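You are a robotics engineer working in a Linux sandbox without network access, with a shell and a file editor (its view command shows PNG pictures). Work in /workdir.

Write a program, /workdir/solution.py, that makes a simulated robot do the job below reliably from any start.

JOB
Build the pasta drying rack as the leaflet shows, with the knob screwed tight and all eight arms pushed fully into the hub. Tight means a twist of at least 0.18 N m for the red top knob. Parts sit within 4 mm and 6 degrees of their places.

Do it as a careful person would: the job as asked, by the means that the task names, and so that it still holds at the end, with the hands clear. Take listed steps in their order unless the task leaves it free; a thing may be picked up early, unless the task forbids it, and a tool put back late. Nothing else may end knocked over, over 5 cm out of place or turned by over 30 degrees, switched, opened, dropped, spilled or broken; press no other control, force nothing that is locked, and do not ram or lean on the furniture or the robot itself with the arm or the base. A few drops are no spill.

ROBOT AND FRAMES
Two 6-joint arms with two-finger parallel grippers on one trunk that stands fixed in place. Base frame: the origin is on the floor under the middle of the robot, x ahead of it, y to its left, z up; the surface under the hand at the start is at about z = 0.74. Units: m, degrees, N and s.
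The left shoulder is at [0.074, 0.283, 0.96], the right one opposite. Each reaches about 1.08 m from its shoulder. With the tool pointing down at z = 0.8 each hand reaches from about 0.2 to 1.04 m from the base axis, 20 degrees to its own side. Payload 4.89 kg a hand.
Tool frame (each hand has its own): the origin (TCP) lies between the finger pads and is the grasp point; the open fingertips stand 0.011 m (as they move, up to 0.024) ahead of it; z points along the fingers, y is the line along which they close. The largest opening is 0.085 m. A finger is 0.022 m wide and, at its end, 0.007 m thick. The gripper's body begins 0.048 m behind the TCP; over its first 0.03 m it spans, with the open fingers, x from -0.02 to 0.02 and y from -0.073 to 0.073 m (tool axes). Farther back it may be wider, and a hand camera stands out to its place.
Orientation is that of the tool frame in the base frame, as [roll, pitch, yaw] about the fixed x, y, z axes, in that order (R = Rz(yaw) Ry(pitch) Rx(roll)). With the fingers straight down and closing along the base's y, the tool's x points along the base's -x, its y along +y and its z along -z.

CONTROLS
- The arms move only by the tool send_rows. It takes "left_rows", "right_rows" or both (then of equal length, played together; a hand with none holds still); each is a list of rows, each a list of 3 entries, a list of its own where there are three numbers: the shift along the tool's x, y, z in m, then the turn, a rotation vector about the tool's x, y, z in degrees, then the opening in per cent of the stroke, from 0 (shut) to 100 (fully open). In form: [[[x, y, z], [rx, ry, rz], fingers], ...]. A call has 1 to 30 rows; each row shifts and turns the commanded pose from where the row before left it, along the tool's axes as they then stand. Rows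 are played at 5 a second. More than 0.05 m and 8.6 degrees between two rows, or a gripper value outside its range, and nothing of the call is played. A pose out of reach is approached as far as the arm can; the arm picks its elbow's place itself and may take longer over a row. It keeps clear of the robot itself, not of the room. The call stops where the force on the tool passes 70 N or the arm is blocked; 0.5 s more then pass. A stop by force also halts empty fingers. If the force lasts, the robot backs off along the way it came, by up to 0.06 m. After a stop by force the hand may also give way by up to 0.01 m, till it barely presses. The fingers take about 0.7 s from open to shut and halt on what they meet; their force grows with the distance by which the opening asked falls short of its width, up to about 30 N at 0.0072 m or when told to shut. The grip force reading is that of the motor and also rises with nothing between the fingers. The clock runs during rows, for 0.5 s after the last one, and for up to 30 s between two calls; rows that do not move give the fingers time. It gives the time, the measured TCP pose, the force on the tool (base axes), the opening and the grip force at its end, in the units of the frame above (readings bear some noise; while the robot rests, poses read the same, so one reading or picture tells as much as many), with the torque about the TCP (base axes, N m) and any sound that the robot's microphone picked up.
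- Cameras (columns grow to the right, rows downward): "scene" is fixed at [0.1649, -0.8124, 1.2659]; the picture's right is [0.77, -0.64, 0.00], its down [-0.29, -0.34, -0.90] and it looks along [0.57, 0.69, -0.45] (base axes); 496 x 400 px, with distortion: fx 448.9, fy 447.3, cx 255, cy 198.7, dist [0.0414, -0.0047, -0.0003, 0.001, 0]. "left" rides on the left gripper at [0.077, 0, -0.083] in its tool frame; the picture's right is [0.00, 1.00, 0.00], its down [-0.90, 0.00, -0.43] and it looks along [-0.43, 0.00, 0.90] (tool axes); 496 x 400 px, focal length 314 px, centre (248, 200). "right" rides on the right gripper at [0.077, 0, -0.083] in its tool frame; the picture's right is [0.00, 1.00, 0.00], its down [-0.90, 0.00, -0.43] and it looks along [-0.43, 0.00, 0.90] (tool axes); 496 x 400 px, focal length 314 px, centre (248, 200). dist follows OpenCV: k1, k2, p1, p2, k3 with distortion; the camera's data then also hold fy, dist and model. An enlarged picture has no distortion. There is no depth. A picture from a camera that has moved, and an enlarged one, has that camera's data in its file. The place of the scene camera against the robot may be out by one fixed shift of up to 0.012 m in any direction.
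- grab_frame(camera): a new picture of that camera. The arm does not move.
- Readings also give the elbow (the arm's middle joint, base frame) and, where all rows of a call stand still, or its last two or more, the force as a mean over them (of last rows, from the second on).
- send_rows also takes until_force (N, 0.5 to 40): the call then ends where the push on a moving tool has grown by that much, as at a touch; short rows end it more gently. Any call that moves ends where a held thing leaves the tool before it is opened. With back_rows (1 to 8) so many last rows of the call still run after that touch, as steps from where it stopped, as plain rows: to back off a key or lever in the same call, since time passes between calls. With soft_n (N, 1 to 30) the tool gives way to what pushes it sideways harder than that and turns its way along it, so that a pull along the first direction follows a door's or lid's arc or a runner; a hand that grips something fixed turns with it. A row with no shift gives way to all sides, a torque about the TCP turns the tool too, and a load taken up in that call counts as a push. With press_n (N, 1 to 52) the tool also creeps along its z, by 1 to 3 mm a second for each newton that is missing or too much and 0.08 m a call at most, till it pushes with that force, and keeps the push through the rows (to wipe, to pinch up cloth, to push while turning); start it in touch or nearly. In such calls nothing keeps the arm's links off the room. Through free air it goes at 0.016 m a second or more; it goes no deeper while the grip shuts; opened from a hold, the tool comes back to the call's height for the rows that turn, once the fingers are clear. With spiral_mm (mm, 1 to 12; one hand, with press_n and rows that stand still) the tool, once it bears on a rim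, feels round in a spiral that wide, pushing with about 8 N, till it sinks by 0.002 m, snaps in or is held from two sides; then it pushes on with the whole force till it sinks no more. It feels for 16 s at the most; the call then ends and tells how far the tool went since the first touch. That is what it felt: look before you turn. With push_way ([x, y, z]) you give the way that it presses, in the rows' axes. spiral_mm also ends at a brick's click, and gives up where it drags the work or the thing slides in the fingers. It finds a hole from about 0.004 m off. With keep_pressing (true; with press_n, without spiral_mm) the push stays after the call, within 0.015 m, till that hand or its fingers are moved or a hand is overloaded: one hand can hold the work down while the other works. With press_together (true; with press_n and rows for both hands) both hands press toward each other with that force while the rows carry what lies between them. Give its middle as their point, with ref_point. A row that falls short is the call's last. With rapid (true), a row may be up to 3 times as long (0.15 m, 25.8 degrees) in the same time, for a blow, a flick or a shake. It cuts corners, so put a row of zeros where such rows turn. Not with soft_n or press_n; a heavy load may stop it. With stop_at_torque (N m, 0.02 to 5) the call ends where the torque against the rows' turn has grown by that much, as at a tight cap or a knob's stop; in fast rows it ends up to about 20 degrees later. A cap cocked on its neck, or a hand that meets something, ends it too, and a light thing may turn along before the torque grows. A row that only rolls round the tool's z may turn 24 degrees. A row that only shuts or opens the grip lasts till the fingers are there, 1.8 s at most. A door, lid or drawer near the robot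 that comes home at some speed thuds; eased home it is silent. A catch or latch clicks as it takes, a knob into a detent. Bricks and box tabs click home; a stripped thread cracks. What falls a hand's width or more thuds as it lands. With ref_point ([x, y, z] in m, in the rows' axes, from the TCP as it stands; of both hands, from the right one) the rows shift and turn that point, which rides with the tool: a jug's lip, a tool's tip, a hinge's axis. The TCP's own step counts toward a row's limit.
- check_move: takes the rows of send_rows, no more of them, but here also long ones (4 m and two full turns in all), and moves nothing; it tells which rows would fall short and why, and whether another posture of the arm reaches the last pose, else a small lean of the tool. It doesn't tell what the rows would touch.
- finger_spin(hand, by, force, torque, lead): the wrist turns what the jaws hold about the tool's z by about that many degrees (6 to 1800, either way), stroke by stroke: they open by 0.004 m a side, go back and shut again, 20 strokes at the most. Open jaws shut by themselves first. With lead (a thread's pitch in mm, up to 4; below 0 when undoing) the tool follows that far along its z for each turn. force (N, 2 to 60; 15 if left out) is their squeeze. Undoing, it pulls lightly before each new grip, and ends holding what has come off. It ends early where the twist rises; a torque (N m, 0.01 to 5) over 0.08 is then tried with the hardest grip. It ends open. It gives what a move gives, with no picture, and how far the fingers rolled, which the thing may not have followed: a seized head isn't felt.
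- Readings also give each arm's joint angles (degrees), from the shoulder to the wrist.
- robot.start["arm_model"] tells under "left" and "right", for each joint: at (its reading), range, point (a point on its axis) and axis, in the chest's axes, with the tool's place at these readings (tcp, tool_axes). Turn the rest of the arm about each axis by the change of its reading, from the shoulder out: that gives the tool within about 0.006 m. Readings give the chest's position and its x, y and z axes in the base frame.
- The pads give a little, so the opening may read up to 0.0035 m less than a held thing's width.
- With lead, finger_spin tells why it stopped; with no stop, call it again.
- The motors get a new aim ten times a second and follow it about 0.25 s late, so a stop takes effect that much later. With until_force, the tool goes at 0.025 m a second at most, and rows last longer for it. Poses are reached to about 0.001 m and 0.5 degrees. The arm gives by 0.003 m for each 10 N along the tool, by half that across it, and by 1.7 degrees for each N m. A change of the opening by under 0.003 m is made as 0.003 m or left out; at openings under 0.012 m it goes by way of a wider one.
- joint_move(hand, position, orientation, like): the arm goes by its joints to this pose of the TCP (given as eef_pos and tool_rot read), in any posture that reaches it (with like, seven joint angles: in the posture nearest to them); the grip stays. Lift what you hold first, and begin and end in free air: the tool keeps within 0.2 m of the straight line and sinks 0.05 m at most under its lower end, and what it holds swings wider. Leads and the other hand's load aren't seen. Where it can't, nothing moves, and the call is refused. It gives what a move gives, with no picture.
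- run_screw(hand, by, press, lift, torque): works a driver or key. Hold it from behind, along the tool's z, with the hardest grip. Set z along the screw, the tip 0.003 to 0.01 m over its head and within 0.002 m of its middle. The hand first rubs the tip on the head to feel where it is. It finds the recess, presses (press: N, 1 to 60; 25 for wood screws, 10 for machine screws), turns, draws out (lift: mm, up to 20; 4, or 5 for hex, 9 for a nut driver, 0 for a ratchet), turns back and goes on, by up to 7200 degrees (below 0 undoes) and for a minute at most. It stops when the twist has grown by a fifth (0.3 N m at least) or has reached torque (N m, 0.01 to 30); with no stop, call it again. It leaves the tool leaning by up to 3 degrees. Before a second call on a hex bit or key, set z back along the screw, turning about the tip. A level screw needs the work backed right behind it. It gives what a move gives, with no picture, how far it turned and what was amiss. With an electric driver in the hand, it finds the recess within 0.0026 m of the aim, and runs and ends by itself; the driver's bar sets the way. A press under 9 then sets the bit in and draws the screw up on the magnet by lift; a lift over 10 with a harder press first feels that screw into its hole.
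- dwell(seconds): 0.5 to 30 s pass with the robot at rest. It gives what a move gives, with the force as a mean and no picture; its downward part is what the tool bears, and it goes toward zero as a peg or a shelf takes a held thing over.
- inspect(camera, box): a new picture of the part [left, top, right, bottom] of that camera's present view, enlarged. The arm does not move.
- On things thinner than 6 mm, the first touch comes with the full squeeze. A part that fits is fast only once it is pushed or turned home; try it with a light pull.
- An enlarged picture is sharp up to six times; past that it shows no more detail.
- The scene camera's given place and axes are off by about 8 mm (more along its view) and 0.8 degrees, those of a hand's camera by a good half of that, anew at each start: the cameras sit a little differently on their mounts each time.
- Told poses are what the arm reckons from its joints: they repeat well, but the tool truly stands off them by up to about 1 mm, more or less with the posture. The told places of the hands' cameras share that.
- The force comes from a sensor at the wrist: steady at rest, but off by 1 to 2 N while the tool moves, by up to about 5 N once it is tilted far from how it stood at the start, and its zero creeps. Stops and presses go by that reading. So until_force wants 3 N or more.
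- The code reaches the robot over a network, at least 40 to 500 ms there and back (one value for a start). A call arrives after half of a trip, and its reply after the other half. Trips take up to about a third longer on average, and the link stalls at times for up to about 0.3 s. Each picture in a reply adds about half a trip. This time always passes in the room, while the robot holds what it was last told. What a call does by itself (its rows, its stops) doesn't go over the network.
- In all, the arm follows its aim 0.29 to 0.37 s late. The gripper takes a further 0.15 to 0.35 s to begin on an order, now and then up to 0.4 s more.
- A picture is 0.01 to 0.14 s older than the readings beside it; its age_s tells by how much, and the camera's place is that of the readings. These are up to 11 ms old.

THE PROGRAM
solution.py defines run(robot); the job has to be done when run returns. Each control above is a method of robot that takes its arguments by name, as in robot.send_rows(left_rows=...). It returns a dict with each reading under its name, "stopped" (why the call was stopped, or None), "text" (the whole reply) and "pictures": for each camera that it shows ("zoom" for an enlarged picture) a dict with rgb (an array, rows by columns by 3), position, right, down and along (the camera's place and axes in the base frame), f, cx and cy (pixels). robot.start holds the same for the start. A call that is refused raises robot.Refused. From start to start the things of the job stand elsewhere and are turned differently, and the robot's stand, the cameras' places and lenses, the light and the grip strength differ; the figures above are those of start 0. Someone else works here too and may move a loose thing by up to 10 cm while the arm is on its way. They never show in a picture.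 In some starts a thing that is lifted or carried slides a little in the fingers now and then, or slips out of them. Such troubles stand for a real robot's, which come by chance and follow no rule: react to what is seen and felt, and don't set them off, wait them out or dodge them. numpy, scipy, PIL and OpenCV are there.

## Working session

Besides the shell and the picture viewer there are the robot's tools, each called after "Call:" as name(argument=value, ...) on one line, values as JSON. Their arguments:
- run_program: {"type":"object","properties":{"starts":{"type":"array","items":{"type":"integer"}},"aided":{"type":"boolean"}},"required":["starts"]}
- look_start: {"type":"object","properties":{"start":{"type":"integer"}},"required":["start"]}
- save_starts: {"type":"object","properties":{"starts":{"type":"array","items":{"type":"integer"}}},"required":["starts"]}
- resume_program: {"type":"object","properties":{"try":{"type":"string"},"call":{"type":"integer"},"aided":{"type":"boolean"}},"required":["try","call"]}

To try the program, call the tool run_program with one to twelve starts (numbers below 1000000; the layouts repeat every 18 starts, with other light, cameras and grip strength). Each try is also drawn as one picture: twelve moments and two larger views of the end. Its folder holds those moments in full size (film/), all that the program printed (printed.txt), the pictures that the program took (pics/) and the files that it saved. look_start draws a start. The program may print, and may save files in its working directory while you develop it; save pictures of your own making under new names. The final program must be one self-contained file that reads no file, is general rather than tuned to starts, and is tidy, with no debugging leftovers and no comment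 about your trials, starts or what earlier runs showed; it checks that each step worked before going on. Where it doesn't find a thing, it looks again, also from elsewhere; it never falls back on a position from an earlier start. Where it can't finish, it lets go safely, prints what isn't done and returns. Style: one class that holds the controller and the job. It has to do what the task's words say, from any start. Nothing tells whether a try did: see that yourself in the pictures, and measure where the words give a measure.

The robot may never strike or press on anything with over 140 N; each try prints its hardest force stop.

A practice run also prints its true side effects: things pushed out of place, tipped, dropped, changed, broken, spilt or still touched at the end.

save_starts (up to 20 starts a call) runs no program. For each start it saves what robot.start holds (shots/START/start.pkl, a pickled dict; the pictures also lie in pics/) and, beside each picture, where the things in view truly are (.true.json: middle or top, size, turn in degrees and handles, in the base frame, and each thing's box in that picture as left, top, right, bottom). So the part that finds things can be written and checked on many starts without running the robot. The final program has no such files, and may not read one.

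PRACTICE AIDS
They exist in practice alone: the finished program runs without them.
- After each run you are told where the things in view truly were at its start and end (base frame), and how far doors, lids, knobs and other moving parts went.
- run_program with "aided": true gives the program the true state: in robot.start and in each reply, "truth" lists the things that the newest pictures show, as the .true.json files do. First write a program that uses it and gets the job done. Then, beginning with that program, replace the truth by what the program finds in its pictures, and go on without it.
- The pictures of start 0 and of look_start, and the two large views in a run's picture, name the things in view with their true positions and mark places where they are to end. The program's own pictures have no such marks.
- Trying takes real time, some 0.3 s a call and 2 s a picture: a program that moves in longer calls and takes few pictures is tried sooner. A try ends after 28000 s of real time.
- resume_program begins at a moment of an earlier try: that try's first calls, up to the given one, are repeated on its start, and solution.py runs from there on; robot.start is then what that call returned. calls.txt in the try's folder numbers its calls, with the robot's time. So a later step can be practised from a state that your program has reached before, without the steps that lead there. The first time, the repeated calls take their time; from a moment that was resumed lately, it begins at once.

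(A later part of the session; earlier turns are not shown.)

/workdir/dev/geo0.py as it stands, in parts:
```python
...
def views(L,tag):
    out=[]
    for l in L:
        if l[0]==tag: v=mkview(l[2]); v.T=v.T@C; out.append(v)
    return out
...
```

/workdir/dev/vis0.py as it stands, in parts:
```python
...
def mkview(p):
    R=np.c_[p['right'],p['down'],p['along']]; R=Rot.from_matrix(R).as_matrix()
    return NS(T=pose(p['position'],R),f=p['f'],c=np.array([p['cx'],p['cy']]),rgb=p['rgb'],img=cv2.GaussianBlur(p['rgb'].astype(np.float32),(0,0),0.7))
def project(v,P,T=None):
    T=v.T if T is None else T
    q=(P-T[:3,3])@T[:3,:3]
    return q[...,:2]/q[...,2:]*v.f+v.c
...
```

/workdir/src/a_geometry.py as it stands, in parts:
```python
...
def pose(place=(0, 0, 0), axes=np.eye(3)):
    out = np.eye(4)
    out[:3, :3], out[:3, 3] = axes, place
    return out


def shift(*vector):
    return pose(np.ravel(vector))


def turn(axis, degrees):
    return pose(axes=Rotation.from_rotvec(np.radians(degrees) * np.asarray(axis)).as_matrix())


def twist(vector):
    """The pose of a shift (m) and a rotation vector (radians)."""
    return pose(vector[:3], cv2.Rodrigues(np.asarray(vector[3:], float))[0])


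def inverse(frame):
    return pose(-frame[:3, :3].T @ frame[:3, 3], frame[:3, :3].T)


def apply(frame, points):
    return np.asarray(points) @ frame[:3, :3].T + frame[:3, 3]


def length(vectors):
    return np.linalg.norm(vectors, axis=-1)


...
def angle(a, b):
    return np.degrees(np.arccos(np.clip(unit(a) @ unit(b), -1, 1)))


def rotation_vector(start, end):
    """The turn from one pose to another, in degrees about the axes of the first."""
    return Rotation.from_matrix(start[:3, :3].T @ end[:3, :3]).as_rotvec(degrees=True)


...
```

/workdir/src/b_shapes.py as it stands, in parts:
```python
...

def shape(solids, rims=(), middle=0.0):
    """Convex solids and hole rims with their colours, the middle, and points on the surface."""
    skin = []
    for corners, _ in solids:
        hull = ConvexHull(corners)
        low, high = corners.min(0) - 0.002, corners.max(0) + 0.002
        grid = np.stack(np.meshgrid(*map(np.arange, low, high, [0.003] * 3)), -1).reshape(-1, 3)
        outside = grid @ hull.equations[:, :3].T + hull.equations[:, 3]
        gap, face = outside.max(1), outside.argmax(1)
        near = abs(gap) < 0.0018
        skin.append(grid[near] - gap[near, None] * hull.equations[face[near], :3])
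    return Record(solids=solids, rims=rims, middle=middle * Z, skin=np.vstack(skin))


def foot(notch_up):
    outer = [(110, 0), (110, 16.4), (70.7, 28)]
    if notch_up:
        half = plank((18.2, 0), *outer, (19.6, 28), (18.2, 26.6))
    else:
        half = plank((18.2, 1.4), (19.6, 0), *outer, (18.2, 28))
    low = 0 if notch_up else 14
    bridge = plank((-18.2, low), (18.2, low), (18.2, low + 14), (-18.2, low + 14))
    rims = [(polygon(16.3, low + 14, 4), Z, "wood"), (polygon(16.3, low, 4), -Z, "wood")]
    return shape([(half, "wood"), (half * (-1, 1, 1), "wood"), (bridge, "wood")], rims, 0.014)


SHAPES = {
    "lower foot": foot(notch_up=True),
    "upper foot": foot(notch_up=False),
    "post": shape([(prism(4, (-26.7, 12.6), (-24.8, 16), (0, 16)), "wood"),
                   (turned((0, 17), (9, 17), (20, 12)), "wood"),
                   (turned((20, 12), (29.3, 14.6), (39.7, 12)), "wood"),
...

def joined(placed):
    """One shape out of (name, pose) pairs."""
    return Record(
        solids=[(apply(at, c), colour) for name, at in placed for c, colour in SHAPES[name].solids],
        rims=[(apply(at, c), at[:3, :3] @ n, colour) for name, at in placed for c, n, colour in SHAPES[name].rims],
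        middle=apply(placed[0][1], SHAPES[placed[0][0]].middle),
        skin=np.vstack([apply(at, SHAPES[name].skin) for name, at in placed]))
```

View /workdir/m.png

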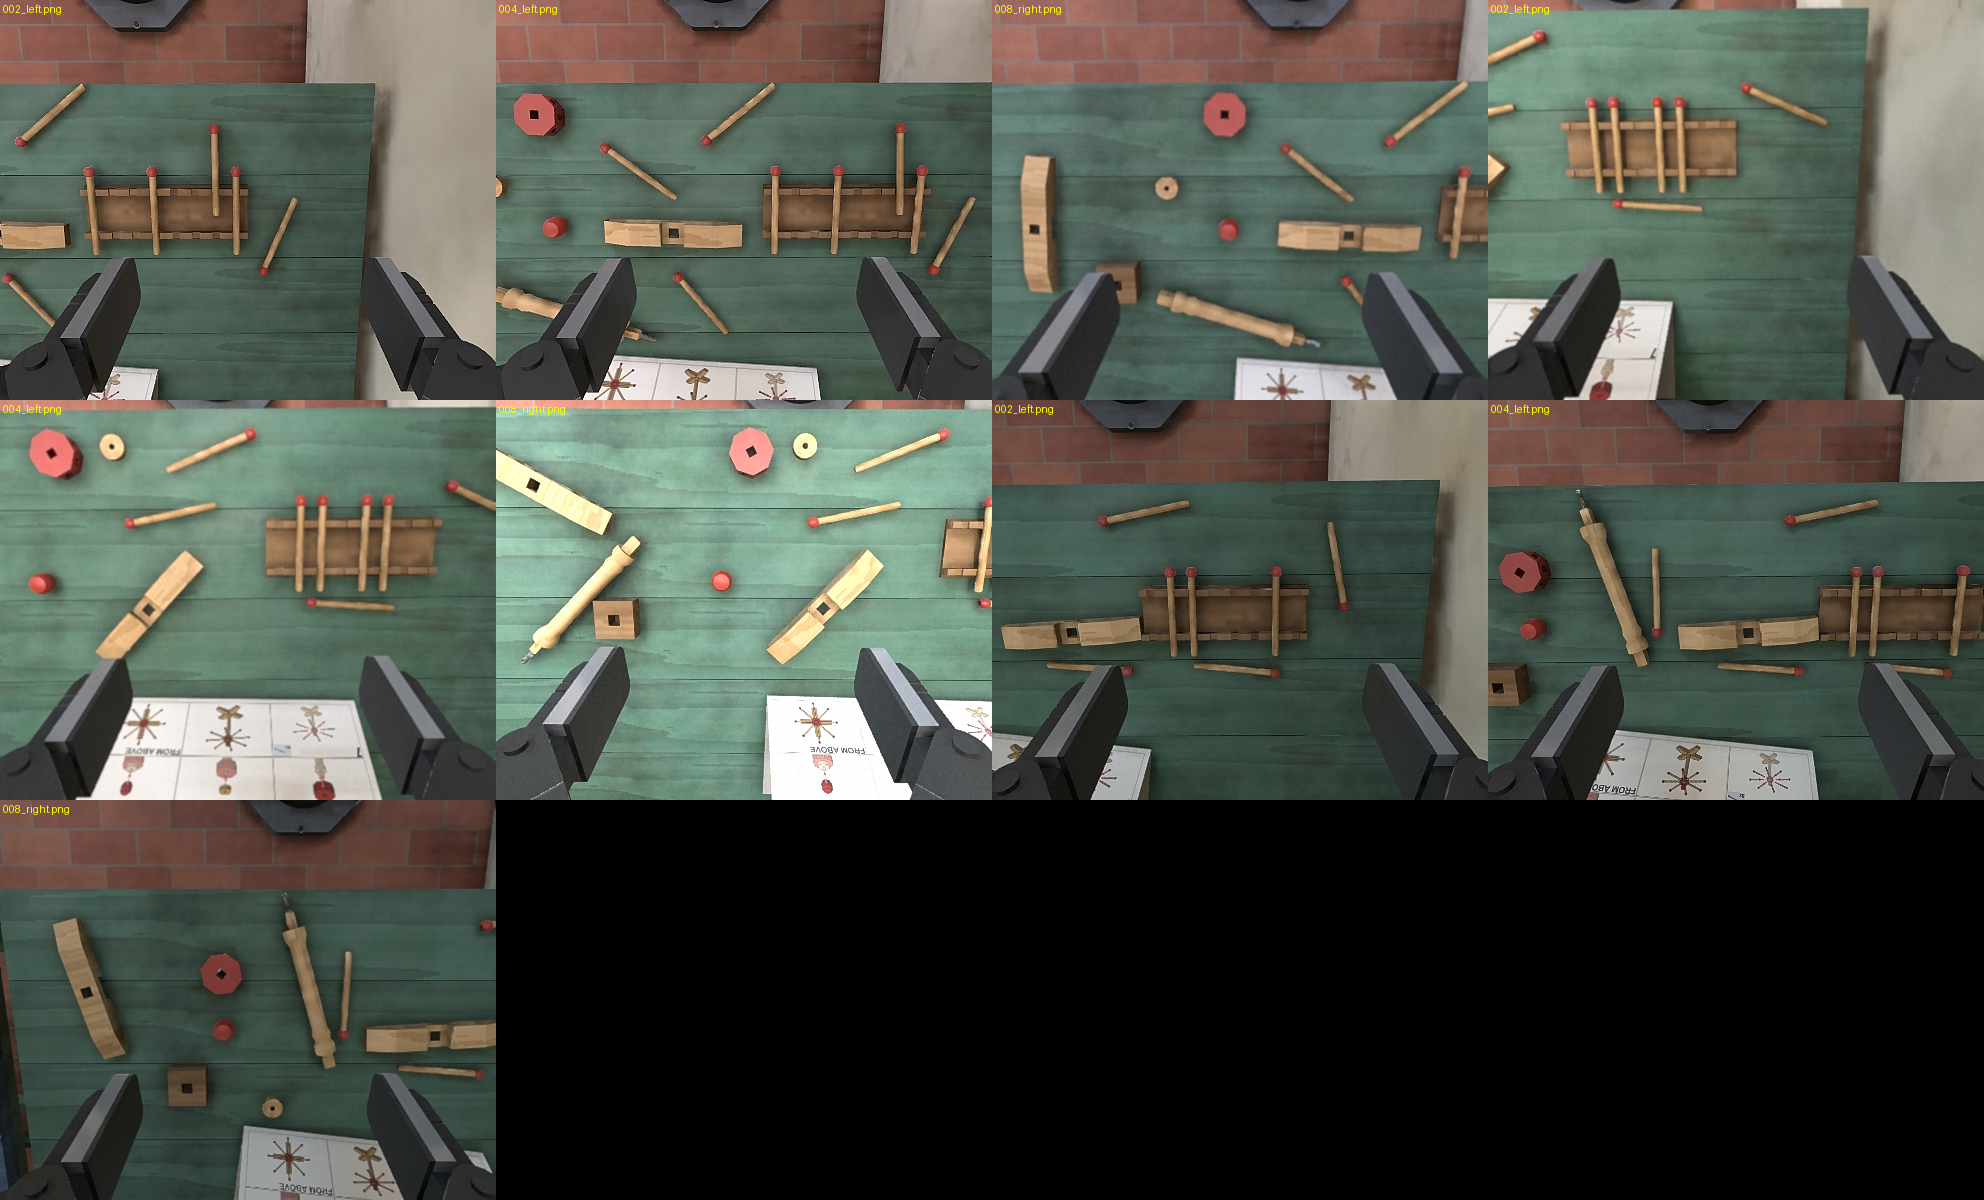

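```bash
cd /workdir && cat > /tmp/a.py <<'E'
import sys; sys.path.insert(0,'/workdir/dev')
from vis0 import *
import glob
from PIL import Image
H=np.zeros((2,512,512))
for s in range(18):
    d=sorted(glob.glob(f'/workdir/runs/00[67]_start{s}'))[0]
    L=pickle.load(open(d+'/log.pkl','rb'))
    for l in L[1:3]:
        v=mkview(l[2]); im=v.img; R,G,B=im.transpose(2,0,1)
        g=(G>1.15*R)&(G>B*0.95); t=np.median(im[g],0)
        n=im/t*np.array([80,125,105.])
        out=[]
        for name,off in (('lower rack foot',0.045),('red rack hub',0.018)):
            for q in l[4]:
                if q['name']==name:
                    a=np.radians(q['yaw']); P=np.array(q['centre'])+[off*np.cos(a),off*np.sin(a),0.014]
                    u=project(v,P).astype(int)
                    if 3<u[0]<490 and 3<u[1]<255: out.append(n[u[1]-1:u[1]+2,u[0]-1:u[0]+2].mean((0,1)).round().astype(int))
        if s%2==1: print(s,l[1][0],t.round(),*out, 'sat',(v.rgb[...,0]>253).mean().round(3))
        n=n[:260].reshape(-1,3)
        H[0]+=np.histogram2d(n[:,1],n[:,0],512,[[0,300],[0,300]])[0]
        H[1]+=np.histogram2d(n[:,2]/n.sum(1),n[:,0]/n.sum(1),512,[[0.1,0.5],[0.15,0.7]])[0]
im=np.log1p(np.hstack(H)); im=(im/im.max()*400).clip(0,255).astype(np.uint8)
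cv2.imwrite('m.png',cv2.applyColorMap(im,cv2.COLORMAP_INFERNO))
E
python3 /tmp/a.py
```

```text
1 l [68. 88. 75.] [211 205 147] sat 0.0
1 r [65. 86. 73.] [207 202 144] [151 104  94] sat 0.0
3 l [73. 95. 82.] [218 215 156] sat 0.0
3 r [60. 76. 64.] [218 214 153] sat 0.0
5 l [63. 81. 69.] [237 230 164] sat 0.0
5 r [ 82. 103.  85.] [189 189 137] sat 0.0
7 l [76. 95. 78.] sat 0.0
7 r [74. 94. 78.] [175 107  96] sat 0.0
9 l [ 79. 100.  83.] sat 0.0
9 r [ 74. 101.  91.] [175  89  75] sat 0.0
11 l [72. 95. 80.] [212 204 144] sat 0.0
11 r [ 80. 105.  89.] [192 190 135] [183 122 111] sat 0.0
13 l [60. 80. 70.] [208 202 145] [187 112 102] sat 0.0
13 r [55. 74. 65.] [219 215 154] [176 101  89] sat 0.0
15 l [73. 94. 79.] [231 229 167] sat 0.0
15 r [76. 95. 78.] [201 200 143] [107  94  79] sat 0.0
17 l [101. 130. 112.] [198 198 142] [191 121 114] sat 0.004
17 r [130. 168. 147.] [155 185 132] [156 118 109] sat 0.087
```

View /workdir/m.png

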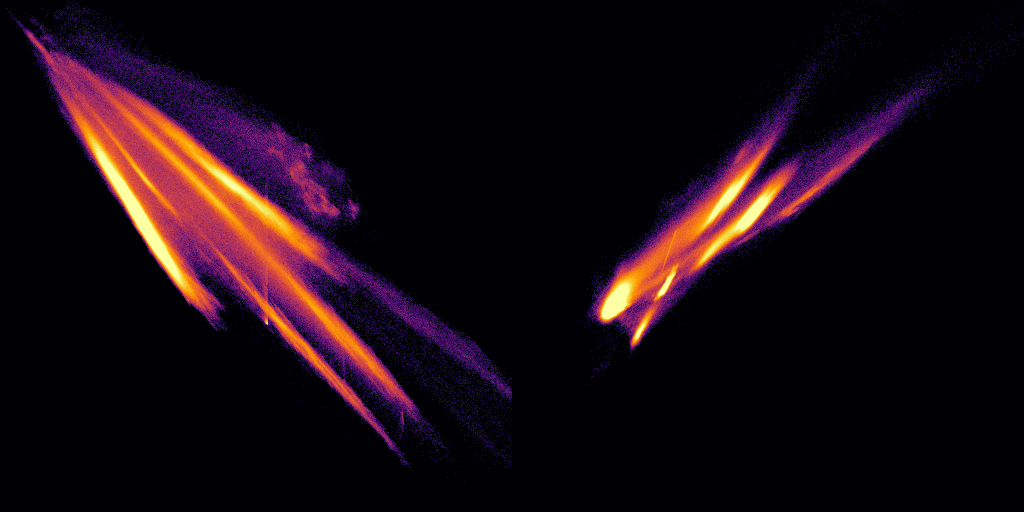

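```bash
cd /workdir && python3 - <<'E'
s=open('src/b_shapes.py').read()
a=s.index('def shape('); b=s.index('def foot(')
s=s[:a]+'''def solid(corners, colour):
    planes = np.unique(ConvexHull(corners).equations.round(6), axis=0)
    return Record(corners=corners, planes=planes, colour=colour, middle=corners.mean(0),
                  radius=length(corners - corners.mean(0)).max())


def shape(pieces, rims=(), middle=0.0):
    """Convex solids and hole rims with their colours, the middle, and points on the surface."""
    solids, skin = [solid(*piece) for piece in pieces], []
    for each in solids:
        low, high = each.corners.min(0) - 0.002, each.corners.max(0) + 0.002
        grid = np.stack(np.meshgrid(*map(np.arange, low, high, [0.003] * 3)), -1).reshape(-1, 3)
        outside = grid @ each.planes[:, :3].T + each.planes[:, 3]
        gap, face = outside.max(1), outside.argmax(1)
        near = abs(gap) < 0.0018
        skin.append(grid[near] - gap[near, None] * each.planes[face[near], :3])
    return Record(solids=solids, rims=rims, middle=middle * Z, skin=np.vstack(skin))


'''+s[b:]
a=s.index('def joined(')
s=s[:a]+'''def joined(placed):
    """One shape out of (kind, pose) pairs."""
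    placed = [(SHAPES[kind], at) for kind, at in placed]
    return Record(
        solids=[solid(apply(at, s.corners), s.colour) for each, at in placed for s in each.solids],
        rims=[(apply(at, rim), at[:3, :3] @ out, colour) for each, at in placed for rim, out, colour in each.rims],
        middle=apply(placed[0][1], placed[0][0].middle),
        skin=np.vstack([apply(at, each.skin) for each, at in placed]))


def part(kind, at):
    return Record(kind=kind, shape=SHAPES[kind], at=at)


def middle(thing):
    return apply(thing.at, thing.shape.middle)


def skin(thing):
    return apply(thing.at, thing.shape.skin)


'''
open('src/b_shapes.py','w').write(s)
E
cat > src/c_robot.py <<'E'
# ---------------------------------------------------------------- the robot's arms

STROKE = 0.085
CAMERA_TILT = 25.45
MOUNT = shift(0.077, 0, -0.0825) @ turn(Y, -CAMERA_TILT) @ turn(Z, 90)
SHOULDER = np.array([0.06, -0.42, 0.96])
UPPER_ARM, FOREARM, ELBOW_OFFSET, WRIST_OFFSET, WRIST_LINK, HAND_LINK = 0.425, 0.392, 0.007, 0.127, 0.1, 0.242
JOINT_LOW = np.array([-100, -60, 22, -62, 22, -172])
JOINT_HIGH = np.array([100, 100, 155, 268, 158, 172])
MIRROR = {"right": np.eye(4), "left": np.diag([1.0, -1, 1, 1])}
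OTHER = {"right": "left", "left": "right"}


def linkage(joints):
    """The right arm's tool pose, and its links as (from, to, radius), at these joint angles."""
    pan, lift, elbow, pitch, swing, roll = np.radians(joints)
    ahead = np.array([np.cos(pan), np.sin(pan), 0])
    side = np.array([-ahead[1], ahead[0], 0])
    bend = SHOULDER + ELBOW_OFFSET * side + UPPER_ARM * (np.sin(lift) * ahead + np.cos(lift) * Z)
    first = bend + FOREARM * (np.sin(lift + elbow) * ahead + np.cos(lift + elbow) * Z)
    second = first + WRIST_OFFSET * side
    slope = lift + elbow - pitch
    link = np.cos(slope) * ahead - np.sin(slope) * Z
    third = second + WRIST_LINK * link
    z = np.cos(swing) * side - np.sin(swing) * (np.cos(slope) * Z + np.sin(slope) * ahead)
    x = -np.cos(roll) * link - np.sin(roll) * np.cross(z, link)
    links = [(bend, first, 0.05), (first, second, 0.05), (second - 0.02 * link, third + 0.01 * link, 0.048),
             (third - 0.02 * z, third + 0.09 * z, 0.045)]
    return pose(third + HAND_LINK * z, np.c_[x, np.cross(z, x), z]), links


def tool_at(hand, joints):
    return MIRROR[hand] @ linkage(joints)[0] @ MIRROR[hand]


def links_at(hand, joints):
    return [(apply(MIRROR[hand], a), apply(MIRROR[hand], b), radius) for a, b, radius in linkage(joints)[1]]


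def joints_for(hand, tool, margin=0.0):
    """The joint angles for a tool pose, or None where it is out of comfortable reach."""
    tool = MIRROR[hand] @ tool @ MIRROR[hand]
    x, z = tool[:3, 0], tool[:3, 2]
    third = tool[:3, 3] - HAND_LINK * z - SHOULDER
    reach = np.hypot(third[0], third[1])
    if reach < 0.2:
        return None
    pan = np.arctan2(third[1], third[0]) - np.arcsin((ELBOW_OFFSET + WRIST_OFFSET) / reach)
    ahead = np.array([np.cos(pan), np.sin(pan), 0])
    swing = np.arccos(np.clip(z[1] * ahead[0] - z[0] * ahead[1], -1, 1))
    slope = np.arctan2(-z @ ahead, -z[2])
    link = np.cos(slope) * ahead - np.sin(slope) * Z
    first = third - WRIST_LINK * link
    out, up = first @ ahead, first[2]
    bent = (out ** 2 + up ** 2 - UPPER_ARM ** 2 - FOREARM ** 2) / (2 * UPPER_ARM * FOREARM)
    if abs(bent) > 1:
        return None
    elbow = np.arccos(bent)
    lift = np.arctan2(out, up) - np.arctan2(FOREARM * np.sin(elbow), UPPER_ARM + FOREARM * bent)
    roll = np.arctan2(-x @ np.cross(z, link), -x @ link)
    joints = np.degrees([pan, lift, elbow, lift + elbow - slope, swing, roll])
    joints[3] = (joints[3] + 76) % 360 - 76
    return joints if (joints > JOINT_LOW + margin).all() and (joints < JOINT_HIGH - margin).all() else None


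def fingertip(opening):
    """How far the fingertips stand ahead of the TCP."""
    return np.sqrt(0.0573 ** 2 - (opening / 2 - 0.0055) ** 2) - 0.0327


def hand_boxes(opening):
    """The hand as (low, high) boxes in the tool frame, for its half with y > 0."""
    pad, tip = opening / 2, fingertip(opening)
    return np.array([[(-0.011, pad, tip - 0.014), (0.011, pad + 0.008, tip)],
                     [(-0.011, pad, tip - 0.040), (0.011, pad + 0.014, tip - 0.014)],
                     [(-0.018, max(pad - 0.004, 0), -0.05), (0.018, pad + 0.026, tip - 0.040)],
                     [(-0.020, 0, -0.11), (0.020, 0.072, -0.048)],
                     [(-0.056, 0, -0.16), (0.040, 0.040, -0.083)],
                     [(0.030, 0, -0.12), (0.102, 0.016, -0.079)]])


def hand_shape(opening):
    """What of the hand can hide something from a camera."""
    boxes = hand_boxes(opening) + np.array([[-0.0012], [0.0012]])
    return Record(solids=[solid(np.array(list(product(*box.T))) * (1, side, 1), "hand")
                          for box in boxes[:4] for side in (1, -1)])


def hand_gaps(tool, opening, points):
    """The distance of each point from the hand."""
    local = apply(inverse(tool), points)
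    local[:, 1] = abs(local[:, 1])
    boxes = hand_boxes(opening)[:, :, None]
    beyond = np.maximum(boxes[:, 0] - local, local - boxes[:, 1])
    return (length(np.maximum(beyond, 0)) + np.minimum(beyond.max(2), 0)).min(0)


def link_balls(hand, joints):
    """The forearm and wrist as centres and radii of balls."""
    balls = [(centre, radius) for a, b, radius in links_at(hand, joints)
             for centre in np.linspace(a, b, int(length(b - a) / 0.035) + 2)]
    return np.array([b[0] for b in balls]), np.array([b[1] for b in balls])


def straight(start, end, step=0.045, degrees=8.0):
    """Poses along a straight line, without the first one."""
    spin = rotation_vector(start, end)
    count = int(max(length(end[:3, 3] - start[:3, 3]) / step, length(spin) / degrees)) + 1
    return [shift((end[:3, 3] - start[:3, 3]) * share) @ start @ turn(spin, share)
            for share in np.arange(1, count + 1) / count]


def by_joints(hand, start, end):
    """Poses along an even turn of all joints, without the first one."""
    count = int(abs(end - start).max() / 8) + 1
    while True:
        poses = [tool_at(hand, joints) for joints in np.linspace(start, end, count + 1)]
        worst = max(max(length(b[:3, 3] - a[:3, 3]) / 0.046, length(rotation_vector(a, b)) / 8.2)
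                    for a, b in zip(poses, poses[1:]))
        if worst <= 1:
            return poses[1:]
        count = int(count * worst) + 1


E
cat > src/d_vision.py <<'E'
# ---------------------------------------------------------------- measuring in pictures

TABLE_COLOUR = np.array([72.0, 95.0, 80.0])


def colour_gain(rgb):
    """Factors that take out a camera's brightness and colour cast, judged by the green table."""
    smooth = cv2.GaussianBlur(rgb, (0, 0), 2).astype(np.float32).reshape(-1, 3)
    red, green, blue = smooth.T
    greenness = (2 * green - 1.5 * red - 0.5 * blue) / (smooth.sum(1) + 30)
    return TABLE_COLOUR / np.median(smooth[greenness > 0.6 * np.percentile(greenness, 90)], axis=0)


def colour_signals(rgb):
    red, green, blue = np.moveaxis(rgb, -1, 0)
    return {"red": red - 1.5 * green + 0.5 * blue, "wood": np.minimum(red - blue, 2 * (green - blue))}


def make_view(picture, gain, mount_error, opening):
    """A hand camera's picture, ready for measuring."""
    axes = Rotation.from_matrix(np.c_[picture["right"], picture["down"], picture["along"]]).as_matrix()
    told = pose(picture["position"], axes)
    rgb = cv2.GaussianBlur((picture["rgb"] * gain).astype(np.float32), (0, 0), 0.7)
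    tool = told @ inverse(MOUNT)
    return Record(rgb=rgb, signals=colour_signals(rgb), at=told @ mount_error, tool=tool, opening=opening,
                  focus=picture["f"], centre=np.array([picture["cx"], picture["cy"]]),
                  size=np.array(rgb.shape[1::-1]), cover=[Record(shape=hand_shape(opening), at=tool)])


def project(view, points):
    local = (points - view.at[:3, 3]) @ view.at[:3, :3]
    return local[..., :2] / np.maximum(local[..., 2:], 0.01) * view.focus + view.centre


def sample(image, pixels):
    pixels = (pixels - 0.5).astype(np.float32)
    return cv2.remap(image, pixels[..., 0], pixels[..., 1], cv2.INTER_LINEAR, borderMode=cv2.BORDER_REPLICATE)


def in_picture(view, pixels, border=3):
    return ((pixels > border) & (pixels < view.size - border)).all(-1)


def hidden(eye, points, things):
    """Which points one of the things hides from the eye."""
    covered = np.zeros(len(points), bool)
    for thing in things:
        back = inverse(thing.at)
        start = apply(back, eye)
        rays = apply(back, points) - start
        span = length(rays)
        rays = rays / span[:, None]
        for each in thing.shape.solids:
            along = rays @ (each.middle - start)
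            near = ~covered & (along ** 2 > length(each.middle - start) ** 2 - each.radius ** 2)
            if near.any():
                rate = rays[near] @ each.planes[:, :3].T + 1e-12
                crossing = -(each.planes[:, :3] @ start + each.planes[:, 3] + 0.0003) / rate
                enters = np.where(rate < 0, crossing, 0).max(1)
                leaves = np.where(rate > 0, crossing, 9).min(1)
                covered[near] = (enters < leaves) & (enters < span[near] - 0.002)
    return covered


def outline(thing, view, cover, step=3.0):
    """The visible edges of a thing: points in its frame, their outward normals in the picture, and colours."""
    eye = apply(inverse(thing.at), view.at[:3, 3])
    hulls = []
    for each in thing.shape.solids:
        pixels = project(view, apply(thing.at, each.corners))
        if (pixels.max(0) > 0).all() and (pixels.min(0) < view.size).all():
            order = cv2.convexHull(pixels.astype(np.float32), returnPoints=False)[:, 0]
            hulls.append((each.corners[order], pixels[order], each.colour, 1))
    rims = [(rim, project(view, apply(thing.at, rim)), colour, -1) for rim, out, colour in thing.shape.rims
            if angle(out, eye - rim.mean(0)) < 72]
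    points, normals, red = [np.zeros((0, 3))], [np.zeros((0, 2))], [np.zeros(0, bool)]
    for corners, pixels, colour, outward in hulls + rims:
        if colour == "steel":
            continue
        sides = np.roll(pixels, -1, 0) - pixels
        spans = length(sides) + 1e-9
        ends = np.r_[0, np.cumsum(spans)]
        marks = np.arange(step / 2, ends[-1], step)
        side = np.searchsorted(ends, marks) - 1
        share = ((marks - ends[side]) / spans[side])[:, None]
        found = corners[side] + (np.roll(corners, -1, 0) - corners)[side] * share
        winding = np.sign((pixels[:, 0] * sides[:, 1] - pixels[:, 1] * sides[:, 0]).sum())
        normal = outward * winding * sides[side, ::-1] * (1, -1) / spans[side, None]
        beside = project(view, apply(thing.at, found)) + 1.5 * normal
        keep = in_picture(view, beside, 4)
        for _, other, other_colour, _ in hulls if outward > 0 else ():
            if other is not pixels and other_colour == colour:
                edges, offsets = np.roll(other, -1, 0) - other, beside[:, None] - other
                keep &= (edges[:, 0] * offsets[..., 1] < edges[:, 1] * offsets[..., 0]).any(1)
        points.append(found[keep])
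        normals.append(normal[keep])
        red.append(np.full(keep.sum(), colour == "red"))
    points, normals, red = map(np.concatenate, (points, normals, red))
    seen = ~hidden(view.at[:3, 3], apply(thing.at, points), [thing, *cover, *view.cover])
    return points[seen], normals[seen], red[seen]


def find_edges(view, pixels, normals, red, reach):
    """How far along each normal the part's colour ends, and whether it does so clearly."""
    steps = np.arange(-int(reach) - 4, int(reach) + 5)
    lines = pixels[:, None] + normals[:, None] * steps[:, None]
    signal = np.where(red[:, None], sample(view.signals["red"], lines), sample(view.signals["wood"], lines))
    fall, steps = signal[:, :-2] - signal[:, 2:], steps[1:-1]
    best = (fall * np.exp(-0.5 * (steps / (reach + 1)) ** 2))[:, 2:-2].argmax(1) + 2
    around = np.take_along_axis(fall, best[:, None] + np.arange(-2, 3), 1)
    weights = np.maximum(around - 0.3 * around[:, 2:3], 0) + 1e-9
    inside = np.take_along_axis(signal, best[:, None] - 1, 1)[:, 0]
    return steps[best] + weights @ np.arange(-2, 3) / weights.sum(1), (around[:, 2] > 5) & (inside > 8)


def freedom(pivot, millimetres, degrees):
    """How far a thing may be off its assumed pose, along and about the axes of a pivot."""
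    return pivot, np.r_[np.broadcast_to(millimetres, 3) / 1000, np.radians(np.broadcast_to(degrees, 3))]


def fit(movable, views, reaches, cover=(), camera_freedom=None):
    """Moves things, given as (thing, freedom), until their outlines lie on the edges in the views.

    Each thing gets `match`, the share of its visible outline that lies on an edge, `seen`, the number of
    outline points, and `doubt`, the covariance about its pivot. With camera_freedom the views move too, all
    alike, and that correction is returned.
    """
    spreads = np.concatenate([spread for _, (_, spread) in movable] + [camera_freedom or np.full(6, 1e-9)])
    guesses, cameras = [thing.at for thing, _ in movable], [view.at for view in views]
    change = np.zeros(len(spreads))
    for reach in reaches:
        marks = []
        for (index, (thing, _)), view in product(enumerate(movable), views):
            others = [other for other, _ in movable if other is not thing]
            points, normals, red = outline(thing, view, [*others, *cover])
            if len(points):
                pixels = project(view, apply(thing.at, points))
                scale = view.focus / length(apply(thing.at, points.mean(0)) - view.at[:3, 3])
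                offsets, clear = find_edges(view, pixels, normals, red, max(reach * scale, 1.5))
                marks.append(Record(index=index, view=view, points=points[clear], normals=normals[clear],
                                    edges=(pixels + normals * offsets[:, None])[clear], count=len(points),
                                    loose=max(0.4 * reach * scale, 0.6), near=max(0.0006 * scale, 1.0)))
        for _ in range(4):
            stiffness, pull = np.diag(spreads ** -2), -change / spreads ** 2
            for mark in marks:
                thing, (pivot, _) = movable[mark.index]
                places = apply(thing.at, mark.points)
                local = apply(inverse(mark.view.at), places)
                mark.misses = ((project(mark.view, places) - mark.edges) * mark.normals).sum(1)
                slope = np.c_[mark.normals, -(mark.normals * local[:, :2]).sum(1) / local[:, 2]]
                slope *= mark.view.focus / local[:, 2:]
                turned_slope = slope @ mark.view.at[:3, :3].T @ pivot[:3, :3]
                rates = np.c_[turned_slope, np.cross(apply(inverse(pivot), places), turned_slope),
                              -slope, -np.cross(local, slope)]
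                weighted = rates.T / (1 + (mark.misses / mark.loose) ** 2) ** 2 / (2 * mark.loose) ** 2
                columns = np.r_[6 * mark.index:6 * mark.index + 6, -6:0]
                stiffness[np.ix_(columns, columns)] += weighted @ rates
                pull[columns] -= weighted @ mark.misses
            change += np.linalg.solve(stiffness, pull)
            for (thing, (pivot, _)), guess, own in zip(movable, guesses, change.reshape(-1, 6)):
                thing.at = pivot @ twist(own) @ inverse(pivot) @ guess
            for view, camera in zip(views, cameras):
                view.at = camera @ twist(change[-6:])
    doubt = np.linalg.inv(stiffness)
    for index, (thing, _) in enumerate(movable):
        own = [mark for mark in marks if mark.index == index]
        thing.seen = sum(mark.count for mark in own)
        thing.match = sum((abs(mark.misses) < mark.near).sum() for mark in own) / max(thing.seen, 1)
        thing.doubt = doubt[6 * index:6 * index + 6, 6 * index:6 * index + 6]
    return twist(change[-6:])


E
cat > dev/tools.py <<'E'
# ---- development helpers (never part of the final program)
import pickle
NAMES={'lower rack foot':'lower foot','upper rack foot':'upper foot','turned rack post':'post','red rack hub':'hub','wooden collar':'collar','drying arm':'arm','red top knob':'knob'}
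def from_truth(truth):
    out=[]
    for t in truth:
        k=NAMES.get(t['name'])
        if not k: continue
        c=np.array(t['centre'],float); y=t['yaw']
        if k=='upper foot': R=turn(Z,y+90); m=0.014
        elif k=='post': R=turn(Z,y)@turn(Y,90); m=0.1126
        elif k=='arm': R=turn(Z,y)@turn(Y,90); m=0.07
        else: R=turn(Z,y); m=SHAPES[k].middle[2]
        out.append(part(k,shift(c)@R@shift(0,0,-m)))
    return out
def overlay(view,things,k=2,cover=(),hand=False):
    im=cv2.resize(view.rgb.clip(0,255).astype(np.uint8),None,fx=k,fy=k,interpolation=cv2.INTER_CUBIC)
    for t in things:
        P,N,red=outline(t,view,[o for o in list(things)+list(cover) if o is not t])
        for u in project(view,apply(t.at,P))*k-.5: cv2.circle(im,(int(round(u[0])),int(round(u[1]))),1,(0,255,255),-1)
    if hand:
        for c in view.cover:
            for s in c.shape.solids[:6]:
                h=cv2.convexHull((project(view,apply(c.at,s.corners))*k).astype(np.int32)); cv2.polylines(im,[h],True,(255,255,0),1)
    return im
def save(name,im): cv2.imwrite(name,im[...,::-1])
def grid(ims,cols):
    h=max(i.shape[0] for i in ims); w=max(i.shape[1] for i in ims); out=np.zeros((h*-(-len(ims)//cols),w*cols,3),np.uint8)
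    for n,i in enumerate(ims): out[n//cols*h:n//cols*h+i.shape[0],n%cols*w:n%cols*w+i.shape[1]]=i
    return out
def fmt(T): return f"{(T[:3,3]*1000).round(1)} {Rotation.from_matrix(T[:3,:3]).as_rotvec(degrees=True).round(2)}"
np.set_printoptions(suppress=True,linewidth=200)
E
cat > dev/lib.py <<'E'
import glob
for _f in sorted(glob.glob('/workdir/src/*.py'))+['/workdir/dev/tools.py']:
    exec(compile(open(_f).read(),_f,'exec'),globals())
E
cat > /tmp/a.py <<'E'
import sys,time; sys.path.insert(0,'/workdir/dev'); t=time.time()
from lib import *
print('load',time.time()-t)
L=pickle.load(open('/workdir/runs/004_start0/log.pkl','rb'))[:12]
S=pickle.load(open('runs/006_start0/log.pkl','rb'))
g=colour_gain(S[2][2]['rgb']); print(g, [l[0] for l in L])
V=[make_view(l[2],g,pose(),0.085) for l in L]
for v,l in zip(V[:3],L): 
    q=joints_for('right',v.tool); print(q.round(1),l[3]['right_joint angles'],fmt(inverse(tool_at('right',q))@v.tool))
P=from_truth(S[2][4]); hub=[p for p in P if p.kind=='hub'][0]
t=time.time()
C=fit([(hub,freedom(shift(middle(hub)),5,(1,1,5)))],V,(0.007,0.004,0.002,0.001,0.0005),camera_freedom=[0.008]*3+[0.01]*3)
print(time.time()-t,fmt(C),fmt(np.load('dev/C0.npy')),fmt(hub.at),hub.match)
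v=make_view(S[2][2],g,C,0.085); t=time.time()
fit([(p,freedom(shift(middle(p)),(5,5,0.5),(1,1,5))) for p in P],[v],(0.004,0.002,0.001)); print(time.time()-t)
print([(p.kind,round(p.match,2),p.seen) for p in P])
save('m.png',grid([overlay(v,P,2,hand=True),overlay(V[3],[hub],2,hand=True)],2))
E
python3 /tmp/a.py
```

```text
load 0.8722667694091797
[0.87804878 0.91346154 0.84210526] ['hub', 'hub', 'hub', 'hub', 'hub', 'hub', 'hub', 'hub', 'hub', 'hub', 'hub', 'hub']
[  7.7  22.1 112.  134.2  90.    7.7] [7.6, 22.0, 0.0, 112.1, 134.1, 90.0, 7.6] [ 0. -0. -0.] [-0.  0. -0.]
[  7.6  22.1 112.1 134.2  89.9 -52.3] [7.5, 21.9, 0.0, 112.1, 134.1, 89.9, -52.4] [0. 0. 0.] [0. 0. 0.]
[   7.5   22.1  112.   134.    90.  -112.6] [7.4, 22.0, 0.0, 112.0, 134.0, 90.0, -112.7] [-0.  0.  0.] [-0. -0.  0.]
0.15627098083496094 [ 0.6 -3.1 10.4] [-0.11 -0.39 -0.06] [ 0.6 -3.1 10.4] [-0.11 -0.38 -0.05] [ 579.3 -215.4  739.3] [ -0.01  -0.23 -93.55] 0.9721745759481608
0.07820248603820801
[('lower foot', np.float64(0.92), 127), ('upper foot', np.float64(0.99), 126), ('post', np.float64(0.0), 109), ('hub', np.float64(0.95), 58), ('collar', np.float64(1.0), 30), ('arm', 0.0, 0), ('arm', 0.0, 0), ('arm', np.float64(0.95), 76), ('arm', np.float64(0.96), 23), ('arm', 0.0, 0), ('arm', np.float64(1.0), 67), ('arm', 0.0, 0), ('arm', np.float64(0.87), 69), ('knob', np.float64(1.0), 23)]
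```

View /workdir/m.png

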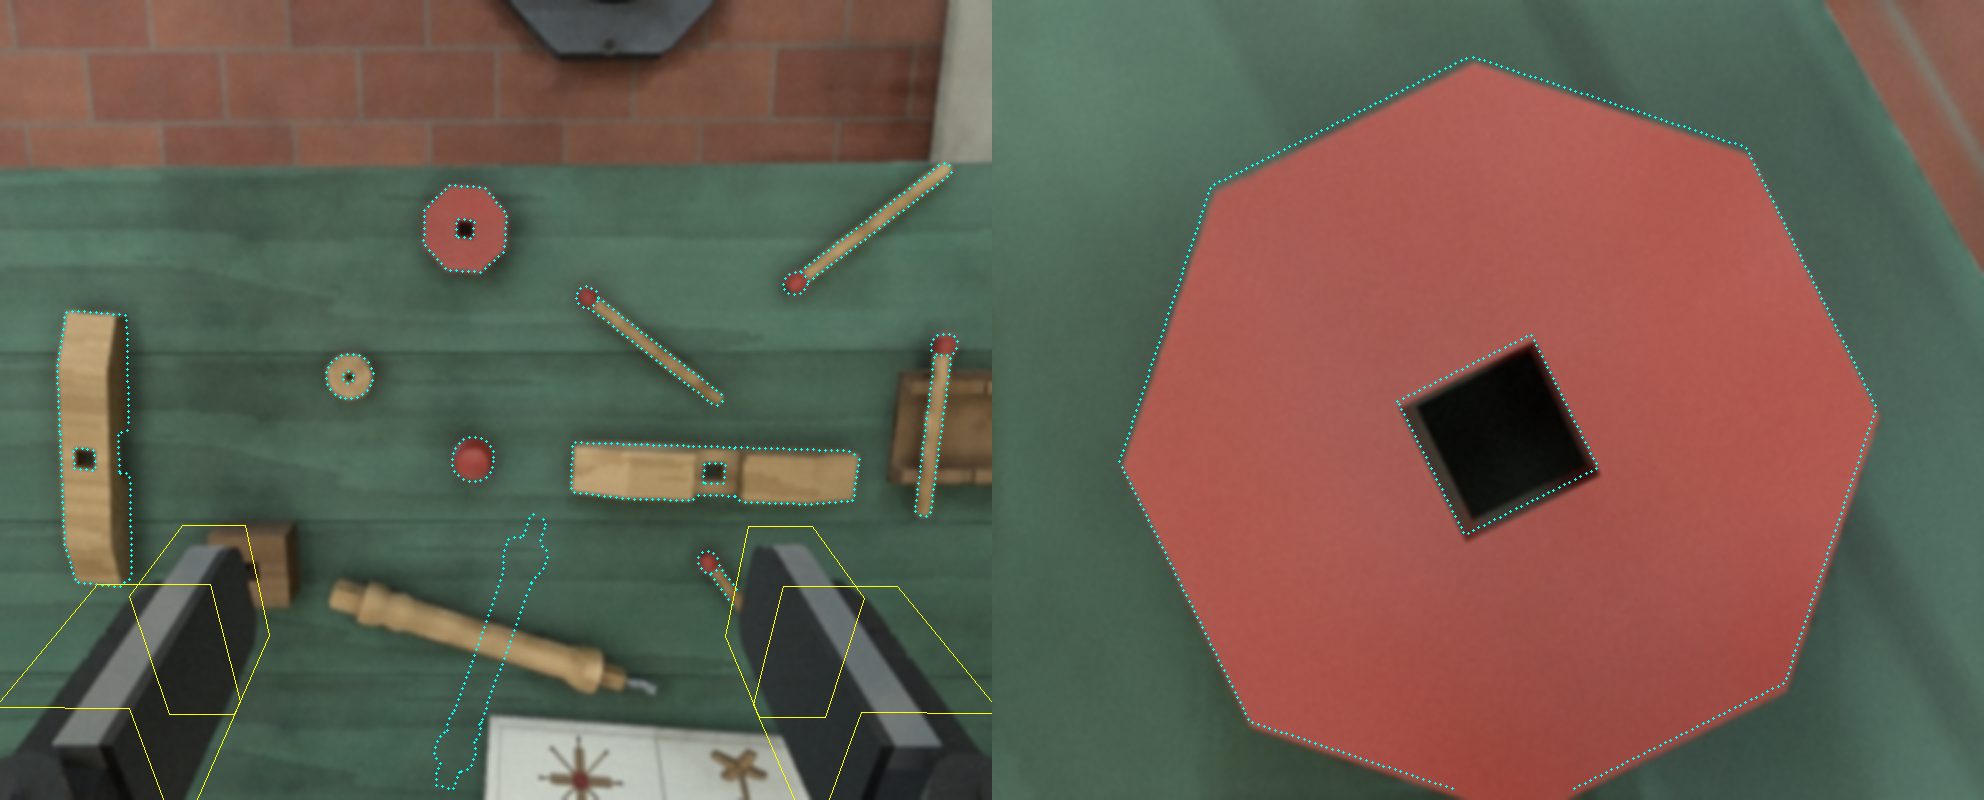

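```bash
cd /workdir && cat > /tmp/a.py <<'E'
import sys,time; sys.path.insert(0,'/workdir/dev')
from lib import *
L=pickle.load(open('/workdir/runs/005_start0/log.pkl','rb')); print([(l[0],l[1]) for l in L])
S=pickle.load(open('runs/006_start0/log.pkl','rb'))
C=np.load('dev/C0.npy'); g=colour_gain(S[2][2]['rgb'])
v=make_view(S[2][2],g,C,0.085)
def ortho(v,x0,x1,y0,y1,z,res):
    xs=np.arange(x1,x0,-res); ys=np.arange(y1,y0,-res)
    G=np.stack([*np.meshgrid(xs,ys,indexing='ij'),np.full((len(xs),len(ys)),z)],-1)
    im=sample(v.rgb,project(v,G)).clip(0,255).astype(np.uint8)
    return im
vl=make_view(S[0][2],colour_gain(S[0][2]['rgb']),pose(),0.085)
ims=[ortho(vl,0.63,0.83,0.09,0.43,0.758,0.0005),ortho(make_view(S[3][2],g,C,0.085),0.72,0.92,-0.55,-0.21,0.77,0.0005)]
P=pickle.load(open('shots/0/start.pkl','rb'))
save('m.png',grid(ims,2))
E
python3 /tmp/a.py
```

```text
[('knob', 'right'), ('knob', 'right'), ('collar', 'right'), ('post', 'right'), ('post', 'right'), ('post', 'right'), ('post', 'right'), ('post', 'right'), ('block', 'right')]
```

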